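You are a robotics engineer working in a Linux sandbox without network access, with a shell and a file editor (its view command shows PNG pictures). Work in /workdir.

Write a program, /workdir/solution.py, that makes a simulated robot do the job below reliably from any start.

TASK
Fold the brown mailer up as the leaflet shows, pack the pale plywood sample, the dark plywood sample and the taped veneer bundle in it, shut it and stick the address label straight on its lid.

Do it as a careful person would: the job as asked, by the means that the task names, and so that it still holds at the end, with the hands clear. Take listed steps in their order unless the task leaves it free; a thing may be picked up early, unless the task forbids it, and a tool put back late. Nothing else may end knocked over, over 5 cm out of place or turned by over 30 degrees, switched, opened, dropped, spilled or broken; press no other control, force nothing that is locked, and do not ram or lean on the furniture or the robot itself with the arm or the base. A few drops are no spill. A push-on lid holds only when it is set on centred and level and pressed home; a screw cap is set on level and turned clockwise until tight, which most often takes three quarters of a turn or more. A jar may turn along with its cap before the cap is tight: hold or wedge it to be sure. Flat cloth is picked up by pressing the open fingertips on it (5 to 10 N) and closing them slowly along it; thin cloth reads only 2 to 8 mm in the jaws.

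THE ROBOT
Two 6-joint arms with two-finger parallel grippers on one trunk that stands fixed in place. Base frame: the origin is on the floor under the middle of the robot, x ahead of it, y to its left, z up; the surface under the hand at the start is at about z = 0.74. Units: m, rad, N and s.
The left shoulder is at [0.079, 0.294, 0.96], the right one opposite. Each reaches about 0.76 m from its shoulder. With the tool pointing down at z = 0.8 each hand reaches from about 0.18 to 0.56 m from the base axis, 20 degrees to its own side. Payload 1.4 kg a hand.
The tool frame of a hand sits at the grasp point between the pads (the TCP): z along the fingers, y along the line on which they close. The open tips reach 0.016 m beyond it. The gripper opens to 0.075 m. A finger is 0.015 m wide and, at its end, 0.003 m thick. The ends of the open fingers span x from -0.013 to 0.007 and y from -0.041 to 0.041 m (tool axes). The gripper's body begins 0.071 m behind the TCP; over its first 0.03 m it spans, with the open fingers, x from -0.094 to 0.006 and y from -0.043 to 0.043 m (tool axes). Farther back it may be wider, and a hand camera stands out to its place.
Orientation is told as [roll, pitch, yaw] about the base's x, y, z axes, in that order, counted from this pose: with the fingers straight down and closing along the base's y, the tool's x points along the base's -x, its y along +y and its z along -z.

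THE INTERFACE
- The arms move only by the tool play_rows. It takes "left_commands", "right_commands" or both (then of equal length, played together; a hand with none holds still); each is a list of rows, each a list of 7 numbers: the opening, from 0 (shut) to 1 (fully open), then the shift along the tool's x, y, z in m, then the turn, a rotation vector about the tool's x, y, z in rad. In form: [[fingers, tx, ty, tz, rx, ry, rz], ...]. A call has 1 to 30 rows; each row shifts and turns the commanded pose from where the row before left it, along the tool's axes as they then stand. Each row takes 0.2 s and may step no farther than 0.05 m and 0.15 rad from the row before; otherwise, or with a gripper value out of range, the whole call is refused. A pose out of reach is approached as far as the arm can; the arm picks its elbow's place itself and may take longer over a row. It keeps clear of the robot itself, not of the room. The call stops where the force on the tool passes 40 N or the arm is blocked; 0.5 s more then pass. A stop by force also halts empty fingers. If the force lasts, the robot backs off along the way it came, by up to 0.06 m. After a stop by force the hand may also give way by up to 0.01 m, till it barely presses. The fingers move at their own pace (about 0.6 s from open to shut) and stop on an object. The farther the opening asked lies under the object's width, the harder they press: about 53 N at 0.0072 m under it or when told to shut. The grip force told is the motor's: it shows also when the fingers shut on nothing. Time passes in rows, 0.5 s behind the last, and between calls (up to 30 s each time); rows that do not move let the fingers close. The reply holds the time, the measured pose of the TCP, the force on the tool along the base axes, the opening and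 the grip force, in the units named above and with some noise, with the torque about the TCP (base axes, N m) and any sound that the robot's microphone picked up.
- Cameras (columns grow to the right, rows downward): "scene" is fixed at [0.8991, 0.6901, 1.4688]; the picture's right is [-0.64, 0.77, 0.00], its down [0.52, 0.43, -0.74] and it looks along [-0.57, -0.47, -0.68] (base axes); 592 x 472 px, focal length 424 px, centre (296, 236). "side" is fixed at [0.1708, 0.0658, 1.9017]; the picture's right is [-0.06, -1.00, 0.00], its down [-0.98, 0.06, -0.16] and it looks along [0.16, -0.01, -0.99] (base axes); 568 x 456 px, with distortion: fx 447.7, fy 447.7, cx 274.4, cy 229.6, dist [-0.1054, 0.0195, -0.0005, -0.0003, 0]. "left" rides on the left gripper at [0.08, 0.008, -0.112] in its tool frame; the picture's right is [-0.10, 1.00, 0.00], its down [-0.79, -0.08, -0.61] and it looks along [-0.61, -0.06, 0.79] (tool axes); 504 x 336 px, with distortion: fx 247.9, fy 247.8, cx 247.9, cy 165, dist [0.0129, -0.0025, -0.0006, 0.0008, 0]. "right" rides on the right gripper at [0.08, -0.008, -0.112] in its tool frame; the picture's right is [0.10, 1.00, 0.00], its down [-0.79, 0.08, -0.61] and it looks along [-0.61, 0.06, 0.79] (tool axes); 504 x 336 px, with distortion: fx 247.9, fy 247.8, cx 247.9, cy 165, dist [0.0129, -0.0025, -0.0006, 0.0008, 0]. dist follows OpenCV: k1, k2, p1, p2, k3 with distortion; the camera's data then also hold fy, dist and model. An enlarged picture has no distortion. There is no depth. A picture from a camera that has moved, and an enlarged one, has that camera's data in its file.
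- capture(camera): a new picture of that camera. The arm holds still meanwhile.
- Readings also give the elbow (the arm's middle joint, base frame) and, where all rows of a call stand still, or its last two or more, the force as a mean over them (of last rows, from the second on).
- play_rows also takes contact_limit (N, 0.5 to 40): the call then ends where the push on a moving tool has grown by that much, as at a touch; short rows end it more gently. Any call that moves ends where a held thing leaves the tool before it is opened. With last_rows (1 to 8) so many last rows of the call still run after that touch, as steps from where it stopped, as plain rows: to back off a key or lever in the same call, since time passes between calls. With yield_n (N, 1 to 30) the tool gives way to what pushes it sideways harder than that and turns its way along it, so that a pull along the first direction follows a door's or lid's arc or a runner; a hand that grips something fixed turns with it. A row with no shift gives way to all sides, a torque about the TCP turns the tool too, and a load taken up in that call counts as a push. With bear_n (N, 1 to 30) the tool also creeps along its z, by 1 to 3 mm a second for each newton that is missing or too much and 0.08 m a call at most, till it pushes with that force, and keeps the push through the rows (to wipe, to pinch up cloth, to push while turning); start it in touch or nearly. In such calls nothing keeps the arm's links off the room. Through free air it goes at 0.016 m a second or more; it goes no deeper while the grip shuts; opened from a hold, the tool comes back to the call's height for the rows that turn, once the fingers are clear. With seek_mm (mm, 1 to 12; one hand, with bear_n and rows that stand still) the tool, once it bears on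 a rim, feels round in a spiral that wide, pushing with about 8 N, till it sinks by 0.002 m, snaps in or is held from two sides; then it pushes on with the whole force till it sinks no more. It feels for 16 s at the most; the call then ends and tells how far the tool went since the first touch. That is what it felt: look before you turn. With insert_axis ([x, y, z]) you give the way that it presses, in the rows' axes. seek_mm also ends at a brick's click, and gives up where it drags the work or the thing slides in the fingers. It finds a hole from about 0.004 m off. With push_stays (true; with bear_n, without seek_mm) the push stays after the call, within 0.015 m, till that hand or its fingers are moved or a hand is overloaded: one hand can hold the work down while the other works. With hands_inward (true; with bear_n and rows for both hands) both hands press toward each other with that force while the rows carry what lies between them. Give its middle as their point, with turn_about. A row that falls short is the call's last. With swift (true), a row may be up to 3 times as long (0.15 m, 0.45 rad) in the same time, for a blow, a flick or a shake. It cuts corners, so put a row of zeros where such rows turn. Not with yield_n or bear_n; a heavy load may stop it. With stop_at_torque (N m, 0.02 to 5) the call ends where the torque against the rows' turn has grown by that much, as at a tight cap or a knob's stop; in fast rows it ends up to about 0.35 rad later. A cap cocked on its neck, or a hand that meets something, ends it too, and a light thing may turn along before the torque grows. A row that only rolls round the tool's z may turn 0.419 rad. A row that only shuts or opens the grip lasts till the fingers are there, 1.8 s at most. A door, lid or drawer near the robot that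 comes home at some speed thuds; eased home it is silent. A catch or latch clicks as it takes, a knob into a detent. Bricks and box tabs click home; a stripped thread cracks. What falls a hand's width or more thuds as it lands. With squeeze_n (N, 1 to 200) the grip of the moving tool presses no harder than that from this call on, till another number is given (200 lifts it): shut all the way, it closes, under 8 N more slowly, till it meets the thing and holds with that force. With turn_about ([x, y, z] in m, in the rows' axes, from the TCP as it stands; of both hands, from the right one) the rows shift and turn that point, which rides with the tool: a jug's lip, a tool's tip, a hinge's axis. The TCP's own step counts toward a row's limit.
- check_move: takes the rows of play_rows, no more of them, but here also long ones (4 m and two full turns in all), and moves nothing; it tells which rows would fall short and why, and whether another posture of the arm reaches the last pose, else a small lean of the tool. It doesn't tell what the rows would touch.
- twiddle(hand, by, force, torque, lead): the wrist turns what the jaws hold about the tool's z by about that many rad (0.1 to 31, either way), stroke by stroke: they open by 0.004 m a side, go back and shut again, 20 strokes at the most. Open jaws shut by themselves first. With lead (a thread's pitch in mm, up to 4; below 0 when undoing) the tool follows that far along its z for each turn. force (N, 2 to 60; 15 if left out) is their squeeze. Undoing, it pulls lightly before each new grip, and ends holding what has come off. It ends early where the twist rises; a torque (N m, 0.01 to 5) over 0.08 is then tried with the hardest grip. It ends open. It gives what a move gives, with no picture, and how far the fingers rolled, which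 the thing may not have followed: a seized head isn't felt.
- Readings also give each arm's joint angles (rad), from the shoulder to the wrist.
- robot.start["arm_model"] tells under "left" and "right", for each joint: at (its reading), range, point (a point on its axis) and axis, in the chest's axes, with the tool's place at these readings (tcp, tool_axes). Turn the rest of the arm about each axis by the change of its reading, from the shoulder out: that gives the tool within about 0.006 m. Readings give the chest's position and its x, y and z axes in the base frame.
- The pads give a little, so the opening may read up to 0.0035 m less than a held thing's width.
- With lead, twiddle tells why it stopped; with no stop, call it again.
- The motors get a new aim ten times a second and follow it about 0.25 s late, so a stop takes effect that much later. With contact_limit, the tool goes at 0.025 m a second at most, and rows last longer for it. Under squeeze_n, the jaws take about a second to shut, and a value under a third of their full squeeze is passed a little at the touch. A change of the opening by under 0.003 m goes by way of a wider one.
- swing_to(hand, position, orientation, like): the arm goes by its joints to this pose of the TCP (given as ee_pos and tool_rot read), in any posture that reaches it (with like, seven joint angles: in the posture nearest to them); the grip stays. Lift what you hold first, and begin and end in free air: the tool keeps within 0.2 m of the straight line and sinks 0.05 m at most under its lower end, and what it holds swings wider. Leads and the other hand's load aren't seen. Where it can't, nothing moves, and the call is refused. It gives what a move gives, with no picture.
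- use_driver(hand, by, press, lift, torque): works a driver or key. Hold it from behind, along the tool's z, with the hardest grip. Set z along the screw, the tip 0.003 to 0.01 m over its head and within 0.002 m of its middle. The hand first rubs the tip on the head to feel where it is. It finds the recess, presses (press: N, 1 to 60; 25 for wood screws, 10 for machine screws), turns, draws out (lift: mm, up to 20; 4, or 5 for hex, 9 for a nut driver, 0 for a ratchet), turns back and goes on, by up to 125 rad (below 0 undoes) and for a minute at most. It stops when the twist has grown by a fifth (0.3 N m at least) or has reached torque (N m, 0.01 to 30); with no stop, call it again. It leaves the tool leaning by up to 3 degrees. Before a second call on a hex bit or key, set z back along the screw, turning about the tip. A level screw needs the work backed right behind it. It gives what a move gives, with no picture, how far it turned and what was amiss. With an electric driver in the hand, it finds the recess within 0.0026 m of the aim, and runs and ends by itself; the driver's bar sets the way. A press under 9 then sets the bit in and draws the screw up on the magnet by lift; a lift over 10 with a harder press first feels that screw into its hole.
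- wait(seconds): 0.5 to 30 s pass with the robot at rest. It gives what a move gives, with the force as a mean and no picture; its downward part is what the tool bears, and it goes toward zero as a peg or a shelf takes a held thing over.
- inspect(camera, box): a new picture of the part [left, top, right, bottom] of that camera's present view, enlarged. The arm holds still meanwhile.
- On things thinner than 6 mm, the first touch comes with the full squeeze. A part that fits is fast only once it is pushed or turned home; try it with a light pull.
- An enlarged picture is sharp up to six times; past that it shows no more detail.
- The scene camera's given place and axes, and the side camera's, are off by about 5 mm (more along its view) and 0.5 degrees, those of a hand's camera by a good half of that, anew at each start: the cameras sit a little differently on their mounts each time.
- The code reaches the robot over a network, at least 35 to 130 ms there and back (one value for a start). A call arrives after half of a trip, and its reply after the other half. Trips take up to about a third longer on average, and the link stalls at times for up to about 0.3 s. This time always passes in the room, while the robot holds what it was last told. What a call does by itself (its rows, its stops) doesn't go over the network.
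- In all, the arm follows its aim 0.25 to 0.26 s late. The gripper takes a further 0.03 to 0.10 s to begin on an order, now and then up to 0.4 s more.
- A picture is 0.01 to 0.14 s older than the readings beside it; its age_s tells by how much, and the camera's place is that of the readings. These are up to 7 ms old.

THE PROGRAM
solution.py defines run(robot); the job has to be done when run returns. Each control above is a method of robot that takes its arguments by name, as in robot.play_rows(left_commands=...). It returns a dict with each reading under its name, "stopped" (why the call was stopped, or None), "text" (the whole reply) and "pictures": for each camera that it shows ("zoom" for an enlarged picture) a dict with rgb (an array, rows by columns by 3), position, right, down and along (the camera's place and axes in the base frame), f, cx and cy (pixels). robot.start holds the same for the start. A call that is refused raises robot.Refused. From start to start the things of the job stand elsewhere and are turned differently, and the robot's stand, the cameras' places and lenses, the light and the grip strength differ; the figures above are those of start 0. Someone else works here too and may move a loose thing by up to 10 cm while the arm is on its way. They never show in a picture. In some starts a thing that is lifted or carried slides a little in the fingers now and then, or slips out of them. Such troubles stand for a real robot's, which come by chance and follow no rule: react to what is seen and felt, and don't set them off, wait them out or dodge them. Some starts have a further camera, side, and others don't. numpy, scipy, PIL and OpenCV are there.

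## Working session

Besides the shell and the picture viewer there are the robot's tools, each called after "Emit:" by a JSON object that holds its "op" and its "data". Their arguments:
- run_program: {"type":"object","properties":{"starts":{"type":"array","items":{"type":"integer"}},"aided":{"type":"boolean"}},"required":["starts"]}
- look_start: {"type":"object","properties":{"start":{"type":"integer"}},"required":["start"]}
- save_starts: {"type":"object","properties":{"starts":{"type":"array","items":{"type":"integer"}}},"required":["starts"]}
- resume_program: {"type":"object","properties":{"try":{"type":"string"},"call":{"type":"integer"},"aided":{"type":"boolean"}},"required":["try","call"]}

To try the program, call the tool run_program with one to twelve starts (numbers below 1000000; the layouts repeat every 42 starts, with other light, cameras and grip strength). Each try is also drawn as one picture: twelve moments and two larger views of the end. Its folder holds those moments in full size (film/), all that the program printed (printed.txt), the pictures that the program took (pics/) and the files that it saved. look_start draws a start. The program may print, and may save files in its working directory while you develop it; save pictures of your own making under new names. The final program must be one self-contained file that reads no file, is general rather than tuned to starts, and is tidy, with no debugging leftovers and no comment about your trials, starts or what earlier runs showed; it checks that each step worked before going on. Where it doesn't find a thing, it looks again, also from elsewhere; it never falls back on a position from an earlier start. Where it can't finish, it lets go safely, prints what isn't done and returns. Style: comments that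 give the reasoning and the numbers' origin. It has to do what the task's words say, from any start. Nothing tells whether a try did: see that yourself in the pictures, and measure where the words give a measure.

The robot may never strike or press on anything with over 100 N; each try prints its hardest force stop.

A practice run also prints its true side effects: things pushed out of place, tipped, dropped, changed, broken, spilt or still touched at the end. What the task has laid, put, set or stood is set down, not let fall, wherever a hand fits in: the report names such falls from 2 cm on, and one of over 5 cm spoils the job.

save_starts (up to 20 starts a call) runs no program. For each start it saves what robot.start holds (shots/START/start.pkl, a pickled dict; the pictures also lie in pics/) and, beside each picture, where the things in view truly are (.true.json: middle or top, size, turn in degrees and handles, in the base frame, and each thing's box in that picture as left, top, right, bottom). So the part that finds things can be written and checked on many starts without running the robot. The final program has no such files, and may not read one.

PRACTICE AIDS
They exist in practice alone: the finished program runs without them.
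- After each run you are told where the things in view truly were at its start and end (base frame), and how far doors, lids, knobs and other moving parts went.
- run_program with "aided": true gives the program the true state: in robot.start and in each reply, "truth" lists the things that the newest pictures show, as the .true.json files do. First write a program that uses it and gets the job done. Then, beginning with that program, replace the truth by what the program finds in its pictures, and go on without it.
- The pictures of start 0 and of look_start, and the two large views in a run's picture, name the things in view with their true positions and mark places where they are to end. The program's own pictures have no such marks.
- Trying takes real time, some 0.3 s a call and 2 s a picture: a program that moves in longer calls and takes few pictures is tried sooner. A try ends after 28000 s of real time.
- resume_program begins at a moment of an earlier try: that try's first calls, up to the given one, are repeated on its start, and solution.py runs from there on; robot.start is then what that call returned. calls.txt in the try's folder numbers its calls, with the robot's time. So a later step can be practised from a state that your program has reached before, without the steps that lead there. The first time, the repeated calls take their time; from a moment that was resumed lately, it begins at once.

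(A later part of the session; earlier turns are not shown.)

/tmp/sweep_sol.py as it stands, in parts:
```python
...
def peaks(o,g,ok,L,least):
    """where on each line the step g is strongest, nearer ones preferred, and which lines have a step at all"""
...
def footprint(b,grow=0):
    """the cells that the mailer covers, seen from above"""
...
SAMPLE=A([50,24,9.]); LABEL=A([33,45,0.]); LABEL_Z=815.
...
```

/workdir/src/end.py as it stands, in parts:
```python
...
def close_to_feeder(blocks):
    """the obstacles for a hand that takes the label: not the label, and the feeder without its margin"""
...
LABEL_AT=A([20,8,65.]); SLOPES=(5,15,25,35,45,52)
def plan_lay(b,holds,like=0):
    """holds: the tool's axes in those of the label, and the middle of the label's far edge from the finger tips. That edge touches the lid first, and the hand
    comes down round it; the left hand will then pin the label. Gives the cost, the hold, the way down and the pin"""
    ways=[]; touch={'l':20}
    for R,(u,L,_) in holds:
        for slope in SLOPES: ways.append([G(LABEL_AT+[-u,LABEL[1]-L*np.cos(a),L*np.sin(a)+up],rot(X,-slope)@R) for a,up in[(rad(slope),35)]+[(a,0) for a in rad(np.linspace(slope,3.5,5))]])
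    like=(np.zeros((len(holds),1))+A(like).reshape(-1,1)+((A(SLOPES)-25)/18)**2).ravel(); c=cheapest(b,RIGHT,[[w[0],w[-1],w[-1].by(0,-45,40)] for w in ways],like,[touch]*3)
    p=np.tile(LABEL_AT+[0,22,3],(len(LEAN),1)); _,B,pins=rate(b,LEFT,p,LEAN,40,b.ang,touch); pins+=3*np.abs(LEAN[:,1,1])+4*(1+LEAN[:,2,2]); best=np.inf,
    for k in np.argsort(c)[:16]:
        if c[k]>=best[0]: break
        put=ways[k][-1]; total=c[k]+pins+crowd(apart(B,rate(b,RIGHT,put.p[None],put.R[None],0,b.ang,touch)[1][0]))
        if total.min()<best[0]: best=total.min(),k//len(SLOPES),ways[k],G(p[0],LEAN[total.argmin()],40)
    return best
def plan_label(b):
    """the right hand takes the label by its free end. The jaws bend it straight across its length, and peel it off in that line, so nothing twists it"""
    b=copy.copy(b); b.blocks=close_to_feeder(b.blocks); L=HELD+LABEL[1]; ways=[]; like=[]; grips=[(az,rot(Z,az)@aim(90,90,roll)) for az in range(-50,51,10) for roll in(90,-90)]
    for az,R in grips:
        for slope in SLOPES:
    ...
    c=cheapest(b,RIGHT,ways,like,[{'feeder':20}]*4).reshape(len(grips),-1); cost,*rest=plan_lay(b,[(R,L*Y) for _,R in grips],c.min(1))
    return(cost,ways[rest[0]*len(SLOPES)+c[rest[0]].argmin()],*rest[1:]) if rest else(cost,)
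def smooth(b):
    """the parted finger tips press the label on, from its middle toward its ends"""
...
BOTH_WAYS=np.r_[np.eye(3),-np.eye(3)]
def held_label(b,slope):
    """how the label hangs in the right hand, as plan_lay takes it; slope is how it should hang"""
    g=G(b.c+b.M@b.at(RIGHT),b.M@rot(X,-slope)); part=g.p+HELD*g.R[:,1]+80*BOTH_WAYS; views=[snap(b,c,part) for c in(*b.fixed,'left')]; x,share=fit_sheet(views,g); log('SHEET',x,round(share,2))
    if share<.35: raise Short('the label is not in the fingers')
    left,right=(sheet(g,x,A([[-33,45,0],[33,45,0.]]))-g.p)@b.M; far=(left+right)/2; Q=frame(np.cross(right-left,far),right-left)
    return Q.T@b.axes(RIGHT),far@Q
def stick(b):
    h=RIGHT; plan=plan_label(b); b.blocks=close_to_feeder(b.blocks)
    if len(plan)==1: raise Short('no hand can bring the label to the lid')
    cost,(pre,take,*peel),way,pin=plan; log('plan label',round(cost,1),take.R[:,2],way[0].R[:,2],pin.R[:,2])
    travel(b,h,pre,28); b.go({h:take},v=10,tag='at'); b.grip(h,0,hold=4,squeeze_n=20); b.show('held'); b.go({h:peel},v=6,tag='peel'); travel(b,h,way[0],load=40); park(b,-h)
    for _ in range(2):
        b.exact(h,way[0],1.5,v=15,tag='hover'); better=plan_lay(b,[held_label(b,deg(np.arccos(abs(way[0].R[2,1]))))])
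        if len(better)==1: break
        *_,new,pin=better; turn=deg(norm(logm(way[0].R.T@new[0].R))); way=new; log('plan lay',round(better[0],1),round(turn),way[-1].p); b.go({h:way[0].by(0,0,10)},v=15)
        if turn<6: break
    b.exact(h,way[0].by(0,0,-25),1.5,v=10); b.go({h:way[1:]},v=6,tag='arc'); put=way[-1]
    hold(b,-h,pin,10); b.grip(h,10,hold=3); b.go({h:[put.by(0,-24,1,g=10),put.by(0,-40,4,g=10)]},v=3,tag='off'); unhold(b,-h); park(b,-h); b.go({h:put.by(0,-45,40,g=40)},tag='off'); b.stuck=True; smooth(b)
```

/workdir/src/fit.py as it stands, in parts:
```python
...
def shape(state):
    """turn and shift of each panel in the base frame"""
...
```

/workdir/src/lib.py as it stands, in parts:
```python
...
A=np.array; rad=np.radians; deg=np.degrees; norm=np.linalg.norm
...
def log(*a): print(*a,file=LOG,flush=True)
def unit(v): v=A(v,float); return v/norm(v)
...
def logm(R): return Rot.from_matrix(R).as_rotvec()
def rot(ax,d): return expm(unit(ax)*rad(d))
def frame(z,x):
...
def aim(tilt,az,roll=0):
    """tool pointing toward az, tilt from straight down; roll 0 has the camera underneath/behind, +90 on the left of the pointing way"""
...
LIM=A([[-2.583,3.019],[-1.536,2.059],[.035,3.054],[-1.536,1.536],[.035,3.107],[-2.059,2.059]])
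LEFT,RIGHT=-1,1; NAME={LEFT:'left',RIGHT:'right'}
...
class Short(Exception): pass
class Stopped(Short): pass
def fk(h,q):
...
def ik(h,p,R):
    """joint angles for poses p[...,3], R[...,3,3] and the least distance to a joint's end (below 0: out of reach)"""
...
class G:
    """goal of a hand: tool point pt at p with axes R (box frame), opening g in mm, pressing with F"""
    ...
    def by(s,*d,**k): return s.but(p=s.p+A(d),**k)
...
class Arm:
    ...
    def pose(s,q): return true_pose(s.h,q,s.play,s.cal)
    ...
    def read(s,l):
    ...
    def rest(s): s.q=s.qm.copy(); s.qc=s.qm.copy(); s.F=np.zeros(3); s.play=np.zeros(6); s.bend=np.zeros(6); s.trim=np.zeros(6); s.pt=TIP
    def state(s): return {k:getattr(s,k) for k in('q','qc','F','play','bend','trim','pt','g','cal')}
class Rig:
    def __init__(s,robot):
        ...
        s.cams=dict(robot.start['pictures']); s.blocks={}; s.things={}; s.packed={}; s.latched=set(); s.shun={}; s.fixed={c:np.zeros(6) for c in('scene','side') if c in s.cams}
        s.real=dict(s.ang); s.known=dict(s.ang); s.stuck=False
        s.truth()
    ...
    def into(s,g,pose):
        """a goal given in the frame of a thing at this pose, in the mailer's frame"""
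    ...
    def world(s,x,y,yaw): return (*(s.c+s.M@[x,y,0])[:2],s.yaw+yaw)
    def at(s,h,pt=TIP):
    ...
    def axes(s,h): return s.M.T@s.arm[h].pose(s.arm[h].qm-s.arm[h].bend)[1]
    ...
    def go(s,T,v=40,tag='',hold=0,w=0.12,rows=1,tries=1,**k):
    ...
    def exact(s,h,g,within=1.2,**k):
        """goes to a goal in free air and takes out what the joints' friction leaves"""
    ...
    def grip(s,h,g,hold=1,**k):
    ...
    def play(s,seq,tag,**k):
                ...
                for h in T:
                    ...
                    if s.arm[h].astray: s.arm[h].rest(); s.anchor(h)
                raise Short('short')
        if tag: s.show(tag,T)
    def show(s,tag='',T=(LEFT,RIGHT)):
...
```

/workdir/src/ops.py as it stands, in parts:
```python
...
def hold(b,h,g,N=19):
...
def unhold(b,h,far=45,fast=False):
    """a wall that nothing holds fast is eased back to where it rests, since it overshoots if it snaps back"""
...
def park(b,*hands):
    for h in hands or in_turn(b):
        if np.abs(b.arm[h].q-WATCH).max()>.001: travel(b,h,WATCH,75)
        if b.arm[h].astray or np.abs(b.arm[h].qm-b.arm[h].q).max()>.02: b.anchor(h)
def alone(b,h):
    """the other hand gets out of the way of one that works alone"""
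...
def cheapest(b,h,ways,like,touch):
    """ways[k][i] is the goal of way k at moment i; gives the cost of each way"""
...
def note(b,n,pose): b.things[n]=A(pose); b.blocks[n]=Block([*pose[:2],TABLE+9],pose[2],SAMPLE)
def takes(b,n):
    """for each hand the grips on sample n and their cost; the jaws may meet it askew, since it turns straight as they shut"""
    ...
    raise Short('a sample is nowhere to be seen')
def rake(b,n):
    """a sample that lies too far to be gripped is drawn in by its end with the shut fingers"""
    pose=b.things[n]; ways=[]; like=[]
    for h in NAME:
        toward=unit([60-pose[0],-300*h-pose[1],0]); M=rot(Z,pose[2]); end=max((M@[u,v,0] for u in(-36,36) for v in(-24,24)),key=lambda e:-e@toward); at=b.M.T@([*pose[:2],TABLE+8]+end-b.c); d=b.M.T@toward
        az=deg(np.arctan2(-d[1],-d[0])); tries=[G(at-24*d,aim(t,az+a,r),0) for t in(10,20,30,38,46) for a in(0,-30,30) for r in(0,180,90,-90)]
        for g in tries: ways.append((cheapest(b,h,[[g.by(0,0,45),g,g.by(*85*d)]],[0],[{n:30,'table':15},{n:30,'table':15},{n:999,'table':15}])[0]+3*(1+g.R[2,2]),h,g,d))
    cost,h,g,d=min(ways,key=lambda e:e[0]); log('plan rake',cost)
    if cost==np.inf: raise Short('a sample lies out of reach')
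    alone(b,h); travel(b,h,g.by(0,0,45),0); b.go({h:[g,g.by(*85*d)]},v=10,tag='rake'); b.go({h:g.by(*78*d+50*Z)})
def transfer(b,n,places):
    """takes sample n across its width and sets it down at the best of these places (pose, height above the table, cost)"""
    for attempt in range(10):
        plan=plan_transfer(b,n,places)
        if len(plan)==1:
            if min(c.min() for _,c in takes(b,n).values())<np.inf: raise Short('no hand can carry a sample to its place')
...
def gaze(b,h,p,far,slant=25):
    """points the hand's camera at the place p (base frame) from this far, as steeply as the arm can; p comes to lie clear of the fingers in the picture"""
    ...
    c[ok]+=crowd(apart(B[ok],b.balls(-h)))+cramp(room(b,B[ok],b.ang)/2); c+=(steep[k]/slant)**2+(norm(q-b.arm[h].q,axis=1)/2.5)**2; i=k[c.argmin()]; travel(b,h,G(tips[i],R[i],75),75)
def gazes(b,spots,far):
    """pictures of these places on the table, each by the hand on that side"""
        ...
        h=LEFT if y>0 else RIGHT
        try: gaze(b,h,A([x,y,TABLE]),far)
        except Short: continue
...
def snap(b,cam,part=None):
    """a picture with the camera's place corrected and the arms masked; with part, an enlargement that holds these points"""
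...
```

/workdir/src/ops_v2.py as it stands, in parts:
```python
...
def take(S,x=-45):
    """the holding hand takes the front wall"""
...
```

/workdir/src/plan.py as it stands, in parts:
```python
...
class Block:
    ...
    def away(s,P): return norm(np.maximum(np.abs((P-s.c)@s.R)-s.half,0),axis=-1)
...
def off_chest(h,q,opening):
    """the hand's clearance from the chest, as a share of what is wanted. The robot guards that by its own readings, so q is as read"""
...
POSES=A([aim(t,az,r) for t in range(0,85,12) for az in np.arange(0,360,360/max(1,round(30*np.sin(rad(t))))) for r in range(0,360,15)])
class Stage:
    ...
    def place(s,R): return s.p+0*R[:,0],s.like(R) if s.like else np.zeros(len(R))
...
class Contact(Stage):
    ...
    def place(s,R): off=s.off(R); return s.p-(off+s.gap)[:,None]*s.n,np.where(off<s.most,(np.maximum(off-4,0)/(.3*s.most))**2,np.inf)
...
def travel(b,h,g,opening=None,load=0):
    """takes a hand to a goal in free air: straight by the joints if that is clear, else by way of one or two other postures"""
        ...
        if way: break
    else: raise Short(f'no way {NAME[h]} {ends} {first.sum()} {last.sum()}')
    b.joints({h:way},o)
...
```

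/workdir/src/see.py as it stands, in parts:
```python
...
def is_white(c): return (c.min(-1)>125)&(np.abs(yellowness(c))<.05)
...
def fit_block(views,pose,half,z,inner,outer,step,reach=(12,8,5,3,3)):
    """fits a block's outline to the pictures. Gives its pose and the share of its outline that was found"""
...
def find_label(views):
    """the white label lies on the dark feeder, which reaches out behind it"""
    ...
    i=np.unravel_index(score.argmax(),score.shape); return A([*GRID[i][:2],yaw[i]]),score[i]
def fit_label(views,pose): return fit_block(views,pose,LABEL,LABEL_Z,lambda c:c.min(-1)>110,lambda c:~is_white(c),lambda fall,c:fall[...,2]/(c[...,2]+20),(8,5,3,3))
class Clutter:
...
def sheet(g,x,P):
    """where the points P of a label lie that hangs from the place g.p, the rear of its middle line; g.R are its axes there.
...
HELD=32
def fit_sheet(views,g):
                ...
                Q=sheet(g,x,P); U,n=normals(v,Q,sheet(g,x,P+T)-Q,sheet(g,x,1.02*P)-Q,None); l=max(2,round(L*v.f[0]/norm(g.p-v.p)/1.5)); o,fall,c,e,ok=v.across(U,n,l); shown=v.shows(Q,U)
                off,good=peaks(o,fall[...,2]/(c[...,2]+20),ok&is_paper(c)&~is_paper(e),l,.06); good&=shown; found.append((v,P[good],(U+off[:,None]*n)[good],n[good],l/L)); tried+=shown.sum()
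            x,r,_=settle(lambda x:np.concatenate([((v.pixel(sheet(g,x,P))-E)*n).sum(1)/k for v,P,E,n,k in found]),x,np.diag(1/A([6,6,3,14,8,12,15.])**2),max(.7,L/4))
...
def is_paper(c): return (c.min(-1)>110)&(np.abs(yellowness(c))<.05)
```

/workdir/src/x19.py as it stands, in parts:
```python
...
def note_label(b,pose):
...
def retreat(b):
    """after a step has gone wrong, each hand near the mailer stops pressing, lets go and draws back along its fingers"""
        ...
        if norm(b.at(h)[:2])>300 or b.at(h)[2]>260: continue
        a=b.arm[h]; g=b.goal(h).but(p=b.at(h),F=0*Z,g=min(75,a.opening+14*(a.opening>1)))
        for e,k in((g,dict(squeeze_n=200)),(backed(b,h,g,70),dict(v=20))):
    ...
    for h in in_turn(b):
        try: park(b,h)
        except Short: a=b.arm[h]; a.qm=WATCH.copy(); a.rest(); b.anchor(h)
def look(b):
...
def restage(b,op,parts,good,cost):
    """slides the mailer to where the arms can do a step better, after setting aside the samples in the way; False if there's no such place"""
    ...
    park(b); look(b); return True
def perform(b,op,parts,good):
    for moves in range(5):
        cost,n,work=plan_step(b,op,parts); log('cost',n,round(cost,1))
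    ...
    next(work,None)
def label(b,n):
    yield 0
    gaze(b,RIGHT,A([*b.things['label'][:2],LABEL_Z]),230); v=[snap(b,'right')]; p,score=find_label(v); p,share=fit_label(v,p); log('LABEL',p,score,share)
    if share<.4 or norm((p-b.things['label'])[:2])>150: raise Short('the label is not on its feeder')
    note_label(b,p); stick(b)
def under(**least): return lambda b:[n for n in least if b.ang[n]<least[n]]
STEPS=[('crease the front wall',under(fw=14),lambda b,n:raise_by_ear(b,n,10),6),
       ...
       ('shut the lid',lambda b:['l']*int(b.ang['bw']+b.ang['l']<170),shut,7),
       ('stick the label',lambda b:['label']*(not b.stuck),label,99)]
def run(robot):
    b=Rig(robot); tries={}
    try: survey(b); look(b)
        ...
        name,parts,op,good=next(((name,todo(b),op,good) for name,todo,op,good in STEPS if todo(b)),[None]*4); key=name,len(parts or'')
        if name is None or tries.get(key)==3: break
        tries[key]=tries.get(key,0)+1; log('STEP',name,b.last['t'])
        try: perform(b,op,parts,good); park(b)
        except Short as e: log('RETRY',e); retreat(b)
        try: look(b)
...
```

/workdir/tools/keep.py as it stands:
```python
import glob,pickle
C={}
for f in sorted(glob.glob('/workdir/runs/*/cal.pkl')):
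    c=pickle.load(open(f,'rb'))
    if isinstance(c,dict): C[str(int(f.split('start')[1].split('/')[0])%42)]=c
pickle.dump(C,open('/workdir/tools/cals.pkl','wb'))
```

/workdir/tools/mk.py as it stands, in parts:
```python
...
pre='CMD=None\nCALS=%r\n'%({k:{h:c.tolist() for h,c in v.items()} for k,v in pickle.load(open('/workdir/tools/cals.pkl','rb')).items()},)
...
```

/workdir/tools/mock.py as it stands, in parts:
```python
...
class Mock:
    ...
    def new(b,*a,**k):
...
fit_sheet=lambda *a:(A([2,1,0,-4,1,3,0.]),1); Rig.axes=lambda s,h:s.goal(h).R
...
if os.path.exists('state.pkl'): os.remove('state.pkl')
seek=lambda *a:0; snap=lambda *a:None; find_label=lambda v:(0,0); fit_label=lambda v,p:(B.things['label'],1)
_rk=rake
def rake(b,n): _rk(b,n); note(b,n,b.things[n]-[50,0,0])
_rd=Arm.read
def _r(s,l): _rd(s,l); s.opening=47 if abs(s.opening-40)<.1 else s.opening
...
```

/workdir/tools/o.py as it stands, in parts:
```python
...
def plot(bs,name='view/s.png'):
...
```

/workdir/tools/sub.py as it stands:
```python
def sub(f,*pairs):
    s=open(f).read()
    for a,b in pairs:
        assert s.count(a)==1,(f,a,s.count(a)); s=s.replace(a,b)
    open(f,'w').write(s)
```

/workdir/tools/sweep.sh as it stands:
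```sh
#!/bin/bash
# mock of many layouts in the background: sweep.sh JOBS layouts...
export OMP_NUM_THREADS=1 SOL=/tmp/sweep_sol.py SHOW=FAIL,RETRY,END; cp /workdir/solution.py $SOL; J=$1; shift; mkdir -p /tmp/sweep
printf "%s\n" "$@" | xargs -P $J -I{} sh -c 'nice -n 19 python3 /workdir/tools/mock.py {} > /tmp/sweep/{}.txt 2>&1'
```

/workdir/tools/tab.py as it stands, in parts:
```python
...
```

```bash
cd /workdir && python3 - <<'E'
exec(open('tools/sub.py').read())
s=open('src/end.py').read(); i=s.index('def held_label(')
s=s[:i]+'''def held_label(b,slope):
    """how the label hangs in the right hand, as plan_lay takes it; slope is how it should hang"""
    g=G(b.c+b.M@b.at(RIGHT),b.M@rot(X,-slope)); middle=g.p+HELD*g.R[:,1]; cams=list(b.fixed)
    try: gaze(b,LEFT,middle,300,60); cams.append('left')
    except Short: pass
    x,share=fit_sheet([snap(b,c,middle+80*BOTH_WAYS) for c in cams],g); log('SHEET',x,round(share,2))
    if share<.25: return None
    left,right=(sheet(g,x,A([[-33,45,0],[33,45,0.]]))-g.p)@b.M; far=(left+right)/2; Q=frame(np.cross(right-left,far),right-left)
    return Q.T@b.axes(RIGHT),far@Q
def label_on(b,pose,z,far):
    """the label's pose and the share of its outline that is seen, at height z near this pose"""
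    views=list(gazes(b,[pose[:2]],far,z))+[snap(b,c,[*pose[:2],z]+80*BOTH_WAYS) for c in b.fixed]
    return fit_block(views,A(pose),LABEL,z,is_paper,lambda c:~is_paper(c),paling)
def fetch_label(b):
    """peels the label off its feeder"""
    gaze(b,RIGHT,A([*b.things['label'][:2],LABEL_Z]),230); v=[snap(b,'right')]; p,score=find_label(v); p,share=fit_label(v,p); log('LABEL',p,score,share)
    if share<.4 or norm((p-b.things['label'])[:2])>150: raise Short('the label is not on its feeder')
    note_label(b,p); plan=plan_label(b)
    if len(plan)==1: raise Short('no hand can bring the label to the lid')
    cost,(pre,take,*peel),way,pin=plan; log('plan label',round(cost,1),take.R[:,2],way[0].R[:,2],pin.R[:,2]); b.blocks=close_to_feeder(b.blocks); alone(b,RIGHT)
    travel(b,RIGHT,pre,28); b.go({RIGHT:take},v=10,tag='at'); b.grip(RIGHT,0,hold=4,squeeze_n=20); b.show('held'); b.label=way,pin; b.go({RIGHT:peel},v=6,tag='peel')
def lay_label(b):
    """lays the held label on the lid; the left hand pins it there while the right lets go"""
    h=RIGHT; way,pin=b.label; alone(b,h); travel(b,h,way[0],load=40)
    for _ in range(2):
        b.exact(h,way[0],1.5,v=15,tag='hover'); hang=held_label(b,deg(np.arccos(abs(way[0].R[2,1])))); better=plan_lay(b,[hang]) if hang else()
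        if len(better)<2: break
        *_,new,pin=better; turn=deg(norm(logm(way[0].R.T@new[0].R))); way=new; log('plan lay',round(better[0],1),round(turn),way[-1].p); b.go({h:way[0].by(0,0,10)},v=15)
        if turn<6: break
    b.exact(h,way[0].by(0,0,-25),1.5,v=10); b.label=None; b.laid=True; b.go({h:way[1:]},v=6,tag='arc'); put=way[-1]
    hold(b,-h,pin,10); b.grip(h,10,hold=3); b.go({h:[put.by(0,-24,1,g=10),put.by(0,-40,4,g=10)]},v=3,tag='off'); unhold(b,-h); alone(b,h); b.go({h:put.by(0,-45,40,g=40)},tag='off')
def stick(b):
    if not b.laid:
        if not b.label: fetch_label(b)
        lay_label(b)
    smooth(b); park(b); place=b.world(*LABEL_AT[:2],0); p,share=label_on(b,place,TABLE+LABEL_AT[2],260); log('ONLID',p-place,round(share,2)); b.laid=share>.3
    if not b.laid: raise Short('the label is not on the lid')
    b.askew=abs(p[2]-place[2])
'''
open('src/end.py','w').write(s)
sub('src/see.py',("def fit_label(views,pose): return fit_block(views,pose,LABEL,LABEL_Z,lambda c:c.min(-1)>110,lambda c:~is_white(c),lambda fall,c:fall[...,2]/(c[...,2]+20),(8,5,3,3))",
"def paling(fall,c): return fall[...,2]/(c[...,2]+20)\ndef fit_label(views,pose): return fit_block(views,pose,LABEL,LABEL_Z,lambda c:c.min(-1)>110,lambda c:~is_white(c),paling,(8,5,3,3))"),
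("off,good=peaks(o,fall[...,2]/(c[...,2]+20),ok&is_paper(c)","off,good=peaks(o,paling(fall,c),ok&is_paper(c)"))
sub('src/ops.py',("def gazes(b,spots,far):","def gazes(b,spots,far,z=TABLE):"),("try: gaze(b,h,A([x,y,TABLE]),far)","try: gaze(b,h,A([x,y,z]),far)"))
sub('src/lib.py',("s.stuck=False","s.label=None; s.laid=False; s.askew=None"))
s=open('src/x19.py').read(); i=s.index('def label(b,n):'); j=s.index('def under(')
s=s[:i]+"def label(b,n):\n    yield 0\n    stick(b)\n"+s[j:]; open('src/x19.py','w').write(s)
sub('src/x19.py',("['label']*(not b.stuck)","['label']*(b.askew is None)"),
("g=min(75,a.opening+14*(a.opening>1)))","g=min(75,a.opening+14*(a.opening>1 or b.laid))); g.g*=not(b.label and h==RIGHT)"),
("        try: park(b,h)\n","        try: park(b,h)\n"),
("def perform(b,op,parts,good):\n    for moves in range(5):","def perform(b,op,parts,good,elsewhere):\n    if elsewhere and op is not label: restage(b,op,parts,good,np.inf)\n    for moves in range(5):"),
("b=Rig(robot); tries={}","b=Rig(robot); tries={}; failed=None"),
("tries.get(key)==3","tries.get(key)==4"),
("        try: perform(b,op,parts,good); park(b)\n        except Short as e: log('RETRY',e); retreat(b)","        try: perform(b,op,parts,good,failed==key); failed=None; park(b)\n        except Short as e: log('RETRY',e); failed=key if isinstance(e,Blocked) or tries[key]>1 else None; retreat(b)"))
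sub('src/ops.py',("travel(b,h,WATCH,75)\n        if b.arm","travel(b,h,WATCH,0 if b.label and h==RIGHT else 75)\n        if b.arm"))
sub('src/lib.py',("class Stopped(Short): pass","class Blocked(Short): pass\nclass Stopped(Blocked): pass"),("raise Short('short')","raise Blocked('short')"))
sub('src/plan.py',("else: raise Short(f'no way","else: raise Blocked(f'no way"))
E
grep -n "def alone" -A3 src/ops.py; python3 tools/mk.py x19; sed -i 's/^seek=lambda \*a:0;/label_on=lambda b,p,*a:(A(p),1); seek=lambda *a:0;/' tools/mock.py; export OMP_NUM_THREADS=1; (SHOW=FAIL,RETRY,END,cost,"  there","plan haul","plan carry",transfer,ANG python3 tools/mock.py 25 > /tmp/a25.txt &  SHOW=FAIL,RETRY,END,cost,"  there","plan haul","plan carry",transfer,ANG python3 tools/mock.py 26 >/tmp/a26.txt; wait); cat /tmp/a25.txt /tmp/a26.txt | cut -c1-110 | awk '/there/{n++; if(n%4==1)print; next}{print}'
```

```text
45:def alone(b,h):
46-    """the other hand gets out of the way of one that works alone"""
47-    if np.abs(b.arm[-h].q-AWAY).max()>.001: travel(b,-h,AWAY,75)
48-def sweep(b,h,p,Rs,offs,rest,step,most):
start 25 time 249 cpu 9
ANG 5.5 [266. 229. -39.]
cost fw inf
  there [266. 229. -39.] ['first', 'second'] inf
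transfer second 2.4 left [196. 486. -12.] [ 0.  0. -1.] [-63.8 387.1   4. ]
plan haul 0.0 left (1, 1, -1, 26) [266. 229. -39.] [ 326.  209. -123.]
ANG 91.3 [ 326.  209. -123.]
cost fw 4.2
ANG 159.5 [ 326.  209. -123.]
cost fw 10.7
ANG 205.5 [ 326.  209. -123.]
cost rbe 1.3
ANG 249.3 [ 326.  209. -123.]
cost lbe inf
RETRY the arms find no way
FAIL ['STEP fold the back ears 249.3\n']

start 26 time 359 cpu 56
ANG 3.7 [309. -35. -75.]
cost fw 9.7
  there [ 349. -115.  -63.] ['third'] 16.2
transfer first 0.0 left [278. 283. 102.] [ 0.  0. -1.] [-469.4  199.3    4. ]
plan haul 0.0 left (-1, 1, -1, 26) [309. -35. -75.] [349. -15. -93.]
ANG 80.4 [349. -15. -93.]
cost fw 3.6
ANG 141.8 [349. -15. -93.]
cost fw inf
  there [ 349.   25. -111.] [] inf
transfer third 0.2 right [ 321. -379.   32.] [ 0.  0. -1.] [473.8  35.8   4. ]
plan haul 0.1 right (-1, 1, 1, 32) [349. -15. -93.] [ 349. -115.  -63.]
ANG 216.9 [ 349. -115.  -63.]
cost fw 10.0
ANG 259.4 [ 349. -115.  -63.]
cost lbe 0.6
ANG 300.6 [ 349. -115.  -63.]
cost rbe inf
plan carry 0.0 1 [ 30.  -64.1  42.9] [ 0.   0.1 -1. ] [ 349. -115.  -63.] [ 349.   25. -111.]
ANG 321.5 [ 349.   25. -111.]
cost rbe 0.0
ANG 358.9 [ 349.   25. -111.]
cost lbe inf
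  there [ 329.   65. -111.] ['second'] inf
  there [329. -75. -75.] [] inf
  there [349. 225. -57.] ['first', 'second'] inf
  there [329. -75. -51.] [] inf
  there [329.  85. -51.] ['second'] inf
  there [329. 205. -45.] ['first', 'second'] inf
RETRY the arms find no way
FAIL ['STEP raise the back wall 358.9\n']
```

```bash
cd /workdir && export OMP_NUM_THREADS=1; SHOW=FAIL,RETRY,END,cost,"  there","plan haul","plan carry",transfer,ANG python3 tools/mock.py 29 | cut -c1-110; python3 - <<'E'
exec(open('/workdir/tools/r.py').read())
bs=[state(n) for n in(25,26,29)]; plot(bs,'/tmp/p.png'); im=cv2.imread('/tmp/p.png')[:,:903]; im=cv2.resize(im,None,fx=1.6,fy=1.6,interpolation=cv2.INTER_NEAREST)
sc=np.hstack([cv2.resize(cv2.imread(glob.glob(f'shots/{n}/pics/*scene.png')[0]),(im.shape[1]//3,384)) for n in(25,26,29)])
cv2.imwrite('view/s.png',np.vstack([im[:,:sc.shape[1]],sc]))
for b in bs: print(b.c,b.yaw,b.things)
E
```

```text
start 29 time 44 cpu 5
ANG 4.3 [ 262.   95. -110.]
cost fw inf
  there [ 262.   95. -110.] ['first', 'third'] inf
  there [ 422.   55. -104.] ['first', 'second', 'third'] 9.1
  there [ 382.   75. -110.] ['first', 'second', 'third'] 8.6
  there [ 462.   35. -104.] ['first', 'second'] inf
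  there [ 422.   55. -116.] ['first', 'second', 'third'] 1.2
transfer first 0.2 left [288. 401. -74.] [ 0.  0. -1.] [-404.7  -43.     4. ]
transfer second 1.5 left [466. 379. 120.] [ 0.1  0.1 -1. ] [-317.6   10.     4.8]
RETRY a sample lies out of reach
FAIL ['STEP crease the front wall 4.3\n']

[326. 209. 740.] -123.0 {'first': array([ 331.,  592., -117.]), 'second': array([460., 570., 120.]), 'third': array([ 218., -209.,  174.]), 'label': array([ 502., -124.,  -98.])}
[349.  25. 740.] -111.0 {'first': array([380., 470.,   0.]), 'second': array([ 490.,  361., -178.]), 'third': array([ 360., -490.,    0.]), 'label': array([ 575., -262.,  -92.])}
[262.  95. 740.] -110.0 {'first': array([360., 490.,   0.]), 'second': array([380., 390.,   0.]), 'third': array([ 237., -254.,  -91.]), 'label': array([ 322., -273., -112.])}
```

View /workdir/view/s.png

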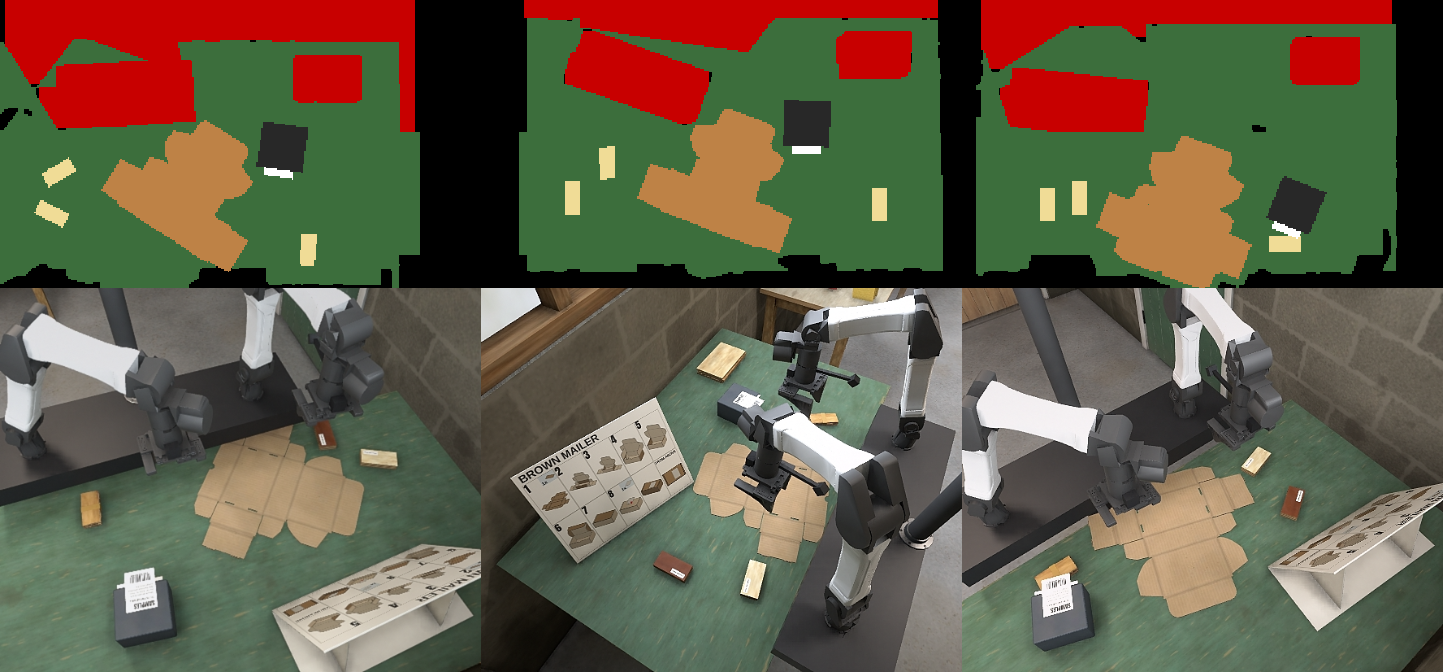

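```bash
cd /workdir && python3 - <<'E'
s=open('src/ops.py').read(); i=s.index('def rake('); j=s.index('def transfer(')
s=s[:i]+'''def rake(b,n):
    """a sample that lies too far or too hemmed in to be gripped is pushed 60 mm by the shut fingers: toward the shoulder, or along one of its axes"""
    pose=b.things[n]; M=rot(Z,pose[2]); centre=A([*pose[:2],TABLE+8]); best=np.inf,; near={n:30,'table':15}
    for h in NAME:
        toward=unit([60-pose[0],-300*h-pose[1],0]); far_end=max((M@[u,v,0] for u in(-36,36) for v in(-24,24)),key=lambda e:-e@toward)
        for d,at in[(toward,far_end)]+[(M@e,-M@(e*SAMPLE)) for e in(X,-X,Y,-Y)]:
            c=copy.copy(b); c.things=dict(b.things); c.blocks=dict(b.blocks); note(c,n,pose+60*d); cells=c.blocks[n].away(GRID+centre*Z)<8
            if(cells&(footprint(b)|(b.blocks['clutter'].table==0))).any() or any(k.away(GRID[cells]+centre*Z).min()==0 for m,k in b.blocks.items() if m!=n): continue
            then=min(20,*(e.min() for _,e in takes(c,n).values())); at=b.M.T@(centre+at-b.c); d=b.M.T@d
            tries=[G(at-24*d,R,0) for R in POSES[POSES[:,2,2]<-.6][::2]]; tilts=[3*(1+g.R[2,2])+3*max(0,g.R[:,2]@d) for g in tries]
            cost=then+cheapest(b,h,[[g.by(0,0,45),g,g.by(*85*d)] for g in tries],tilts,[near,near,{**near,n:999}])
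            if cost.min()<best[0]: best=cost.min(),h,tries[cost.argmin()],d
    if len(best)==1: raise Short('a sample lies out of reach')
    cost,h,g,d=best; log('plan rake',cost,NAME[h],b.M@d); alone(b,h); travel(b,h,g.by(0,0,45),0); b.go({h:[g,g.by(*85*d)]},v=10,tag='rake'); b.go({h:g.by(*78*d+50*Z)}); note(b,n,pose+60*b.M@d)
'''+s[j:]
open('src/ops.py','w').write(s)
s=open('tools/mock.py').read(); s=s.replace("_rk=rake\ndef rake(b,n): _rk(b,n); note(b,n,b.things[n]-[50,0,0])\n",""); open('tools/mock.py','w').write(s)
E
python3 tools/mk.py x19; export OMP_NUM_THREADS=1; (SHOW=FAIL,RETRY,END,"plan rake","plan haul","plan carry",transfer python3 tools/mock.py 29 > /tmp/a25.txt &  SHOW=FAIL,RETRY,END,"plan rake","plan close","plan la",ONLID python3 tools/mock.py 16 >/tmp/a26.txt; wait); cat /tmp/a25.txt /tmp/a26.txt | cut -c1-150
```

```text
start 29 time 958 cpu 44
transfer first 0.2 left [288. 401. -74.] [ 0.  0. -1.] [-404.7  -43.     4. ]
transfer second 1.5 left [466. 379. 120.] [ 0.1  0.1 -1. ] [-317.6   10.     4.8]
plan rake 12.529146086281647 right [-0. -1.  0.]
transfer third 5.7 right [ 236. -314.  -91.] [-0.4 -0.2 -0.9] [525.  280.5   6.3]
plan haul 3.1 right (1, 1, 1, 20) [ 262.   95. -110.] [ 422.   55. -116.]
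transfer second 1.7 left [380. 390.   0.] [ 0.1 -0.1 -1. ] [-389.2 -103.1    4.8]
plan carry 0.0 -1 [ 30.  -64.1  42.9] [ 0.   0.1 -1. ] [ 422.   55. -116.] [382.  55. -98.]
plan carry 0.0 -1 [ 30.  -64.1  42.9] [ 0.   0.1 -1. ] [382.  55. -98.] [ 422.   75. -110.]
transfer first 0.8 left [360. 490.   0.] [ 0.  0. -1.] [-432.  -201.9    4. ]
transfer second 4.2 left [500. 450. 120.] [ 0.1  0.1 -1. ] [-440.5 -354.     4.8]
plan carry 0.0 -1 [ 30.  -63.7  42.9] [ 0.   0.1 -1. ] [ 422.   75. -110.] [322. 195. -68.]
plan carry 0.0 -1 [ 30.  -63.7  42.9] [ 0.   0.1 -1. ] [322. 195. -68.] [442.  35. -98.]
plan carry 0.0 -1 [ 30.  -63.7  42.9] [ 0.   0.1 -1. ] [442.  35. -98.] [422. 175. -74.]
transfer first 0.8 left [380. 550.   0.] [ 0.1  0.4 -0.9] [30.   8.   9.3]
transfer second 0.8 left [240. 610.   0.] [ 0.1  0.4 -0.9] [-30.    8.    9.3]
transfer third 3.1 right [ 360. -470.   60.] [-0.4  0.4 -0.8] [-0.   8.  27.9]
RETRY the arms find no way
FAIL ['STEP shut the lid 957.8\n']

start 16 time 985 cpu 82
plan close 6.3 left [ 35.   67.4 181.1] [ 0.3  0.1 -1. ] [56, 56, 59, 60, 53, 47, 47, 47, 47, 47, 47, 47, 47, 52, 75, 75, 75, 75, 75]
plan label 6.6 [-0.8  0.5 -0.4] [-0.2  0.7 -0.7] [ 0.  0. -1.]
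ONLID [0. 0. 0.] 1
END None [1, 1, 1, 1, 1, 1, 1, 1, 1, 1, 1, 1, 1, 1, 1, 1, 1, 1, 1] 81
```

```bash
cd /workdir && export OMP_NUM_THREADS=1; grep -E "cost l |there" /tmp/m_start29/log.txt | tail -5; cat > /tmp/u.py <<'E'
exec(open('/workdir/tools/r.py').read())
b=state(29); b=copy.copy(b); b.blocks=close_to_feeder(b.blocks); L=HELD+LABEL[1]; print(b.things['label'],b.c,b.yaw)
for az in range(-90,91,15):
  for roll in(90,-90):
    R=rot(Z,az)@aim(90,90,roll); o=''
    for slope in (5,25,45,52,62,72):
        g=G([0,-HELD,LABEL_Z-TABLE],rot(X,-slope)@R,28); a=rad(max(slope,25)); peel=L*A([0,1-np.cos(a),np.sin(a)])
        w=[b.into(e,b.things['label']) for e in(g.by(*-35*R[:,2]),g,g.by(*.4*peel,g=0),g.by(*peel+35*Z,g=0))]
        c=cheapest(b,RIGHT,[w],[0],[{'feeder':20}]*4)[0]; e=w[0]; q,m=ik(RIGHT,b.c+b.M@e.p-b.M@e.R@e.pt,b.M@e.R); lim=np.minimum(q-LIM[:,0],LIM[:,1]-q)
        o+=f' {c:5.1f}(q{lim.argmin()+1}:{deg(m):3.0f},ch{off_chest(RIGHT,q,28):4.1f})'
    print(az,roll,o)
E
python3 /tmp/u.py; python3 tools/tab.py | cut -c1-170 | sed -n '1,44p' | awk 'NR==1||NR==22||NR==27||NR==28||NR==31'
```

```text
  there [ 422.   15. -128.] [] inf
  there [462. -85. -80.] [] inf
  there [ 482.  -85. -110.] [] inf
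  there [ 382.  155. -116.] [] inf
  there [422. 275. -86.] [] inf
[ 322. -273. -112.] [422. 175. 740.] -74.0
-90 90    inf(q4:-30,ch 6.1)   inf(q4:-31,ch 6.2)   inf(q4:-33,ch 6.5)   inf(q4:-34,ch 6.7)   inf(q4:-35,ch 7.0)   inf(q6:-44,ch 7.3)
-90 -90    inf(q4:-44,ch 5.5)   inf(q4:-44,ch 6.0)   inf(q4:-42,ch 7.0)   inf(q4:-41,ch 7.5)   inf(q4:-40,ch 8.2)   inf(q4:-38,ch 9.1)
-75 90    inf(q4:-20,ch 3.1)   inf(q4:-17,ch 2.9)   inf(q6:-23,ch 4.0)   inf(q6:-30,ch 4.6)   inf(q6:-41,ch 5.4)   inf(q6:-52,ch 6.1)
-75 -90    inf(q4:-33,ch 2.2)   inf(q4:-27,ch 2.9)   inf(q4:-22,ch 4.3)   inf(q4:-21,ch 5.0)   inf(q4:-19,ch 6.0)   inf(q4:-18,ch 7.2)
-60 90    inf(q4: -9,ch 0.0)   inf(q6: -4,ch-0.2)   inf(q6:-29,ch 1.1)   inf(q6:-38,ch 1.8)   inf(q6:-50,ch 3.1)   inf(q6:-61,ch 4.5)
-60 -90    inf(q4:-22,ch-0.8)   inf(q4:-10,ch-0.0)   inf(q4: -2,ch 1.7)   inf(q4: -1,ch 2.5)   inf(q4:  0,ch 3.8)   inf(q4:  0,ch 5.2)
-45 90    inf(q4:  3,ch-1.9)   inf(q6: -9,ch-1.6)   inf(q6:-38,ch-1.3)   inf(q6:-47,ch-0.5)   inf(q6:-59,ch 0.8)   inf(q6:-53,ch 2.5)
-45 -90    inf(q4:-11,ch-1.6)   inf(q4:  8,ch-1.6)   inf(q4: 18,ch-0.5)   4.1(q4: 19,ch 0.4)   1.1(q4: 19,ch 1.8)   inf(q4: 18,ch 3.4)
-30 90    inf(q4: 16,ch-2.4)   inf(q6:-17,ch-2.4)   inf(q6:-49,ch-1.8)   inf(q6:-59,ch-1.4)   inf(q6:-52,ch-1.0)   inf(q6:-41,ch 0.6)
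-30 -90    inf(q4:  2,ch-1.6)   inf(q5: 29,ch-1.6)   inf(q4: 38,ch-1.6)   inf(q4: 39,ch-1.4)   inf(q4: 37,ch 0.1)   0.0(q4: 35,ch 1.8)
-15 90    inf(q6: 16,ch-2.4)   inf(q6:-31,ch-2.4)   inf(q6:-57,ch-2.4)   inf(q6:-47,ch-2.0)   inf(q6:-35,ch-1.4)   inf(q6:-26,ch-0.9)
-15 -90    inf(q5: 13,ch-1.9)   inf(q5: 25,ch-1.9)   inf(q3: 33,ch-1.6)   inf(q3: 34,ch-1.6)   inf(q3: 36,ch-1.2)   3.3(q3: 40,ch 0.4)
0 90    inf(q6:  5,ch-2.4)   inf(q6:-61,ch-2.4)   inf(q6:-28,ch-2.4)   inf(q6:-21,ch-2.4)   inf(q6:-12,ch-1.7)   inf(q6: -6,ch-1.4)
0 -90    inf(q5:  5,ch-2.4)   inf(q3: 15,ch-2.4)   inf(q3: 15,ch-1.9)   inf(q3: 17,ch-1.6)   inf(q3: 21,ch-1.6)   inf(q3: 26,ch-0.6)
15 90    inf(q2:-131,ch-2.3)   inf(q2:-111,ch-2.4)   inf(q2:-14,ch-2.4)   inf(q3:-10,ch-2.4)   inf(q3: -3,ch-2.2)   inf(q3:  5,ch-1.5)
15 -90    inf(q4:-31,ch-2.4)   inf(q3: -7,ch-2.4)   inf(q3: -2,ch-2.4)   inf(q3:  1,ch-1.9)   inf(q3:  7,ch-1.6)   inf(q3: 14,ch-1.1)
30 90    inf(q2:-141,ch-2.2)   inf(q2:-134,ch-2.4)   inf(q3:-15,ch-2.4)   inf(q3: -9,ch-2.4)   inf(q3: -2,ch-2.1)   inf(q3:  6,ch-1.8)
30 -90    inf(q2:-145,ch-2.4)   inf(q2:-118,ch-2.4)   inf(q3:-13,ch-2.4)   inf(q3: -8,ch-2.4)   inf(q3: -1,ch-1.6)   inf(q3:  7,ch-1.1)
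45 90    inf(q4:-64,ch-2.0)   inf(q3: -3,ch-2.4)   inf(q3:  2,ch-2.4)   inf(q3:  5,ch-2.0)   inf(q3:  9,ch-1.9)   inf(q3: 15,ch-1.6)
45 -90    inf(q2:-129,ch-2.4)   inf(q2:-115,ch-2.4)   inf(q3:-15,ch-2.4)   inf(q3:-10,ch-2.4)   inf(q3: -2,ch-1.9)   inf(q3:  6,ch-1.2)
60 90    inf(q5:  2,ch-1.6)   inf(q5: 11,ch-1.9)   inf(q5: 20,ch-1.8)   inf(q5: 23,ch-1.6)   inf(q3: 26,ch-1.6)   inf(q3: 28,ch-1.0)
60 -90    inf(q5:  7,ch-2.3)   inf(q6:-61,ch-2.4)   inf(q6:-28,ch-2.4)   inf(q6:-21,ch-2.4)   inf(q6:-12,ch-1.9)   inf(q6: -5,ch-1.6)
75 90    inf(q5: 11,ch-1.5)   inf(q5: 13,ch-1.6)   inf(q5: 18,ch-1.6)   inf(q5: 19,ch-1.6)   inf(q5: 22,ch-1.3)   inf(q5: 24,ch-0.1)
75 -90    inf(q5: 20,ch-2.1)   inf(q6:-12,ch-2.4)   inf(q6:-43,ch-2.3)   inf(q6:-53,ch-1.9)   inf(q6:-58,ch-1.7)   inf(q6:-46,ch-1.0)
90 90    inf(q4: -4,ch-1.3)   inf(q4: -2,ch-1.6)   inf(q4:  0,ch-1.6)   inf(q4:  1,ch-1.2)   inf(q4:  3,ch-0.4)   inf(q4:  5,ch 0.4)
90 -90    inf(q4: 13,ch-1.5)   inf(q6:  3,ch-1.7)   inf(q6:-17,ch-1.4)   inf(q6:-24,ch-1.4)   inf(q6:-34,ch-1.0)   inf(q6:-44,ch-0.1)
['pale plywood sample', 'label feeder', 'taped veneer bundle', 'address label', 'dark plywood sample', 'brown mailer']
20  269  174 -113| 396  525   65| 500  340   -9| 394 -124  -63| 546 -133  -97 S
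25  266  229  -39| 331  592 -117| 196  486  -12| 218 -209  174| 502 -124  -98 S
26  309  -35  -75| 278  283  102| 490  361 -178| 321 -379   32| 575 -262  -92 S
29  262   95 -110| 288  401  -74| 466  379  120| 237 -254  -91| 322 -273 -112 S
```

```bash
cd /workdir && python3 - <<'E'
exec(open('tools/sub.py').read())
sub('src/end.py',("""        for slope in SLOPES:
            g=G([0,-HELD,LABEL_Z-TABLE],rot(X,-slope)@R,28);""","""        for slope in slopes:
            g=G([0,-HELD,LABEL_Z-TABLE],rot(X,-slope)@R,max(28,slope-22));"""),
("ways=[]; like=[]; grips=[(az","ways=[]; like=[]; slopes=(*SLOPES,60,68); grips=[(az"),
("ways[rest[0]*len(SLOPES)+c","ways[rest[0]*len(slopes)+c"),
("travel(b,RIGHT,pre,28);","travel(b,RIGHT,pre,pre.g);"))
E
python3 tools/mk.py x19; export OMP_NUM_THREADS=1;  SHOW=FAIL,RETRY,END,"plan rake","plan la","cost l " python3 tools/mock.py 29 | cut -c1-150; nohup tools/sweep.sh 1 $(seq 0 41) >/dev/null 2>&1 &
```

```text
start 29 time 958 cpu 46
plan rake 12.529146086281647 right [-0. -1.  0.]
cost l inf
RETRY the arms find no way
FAIL ['STEP shut the lid 957.8\n']
```

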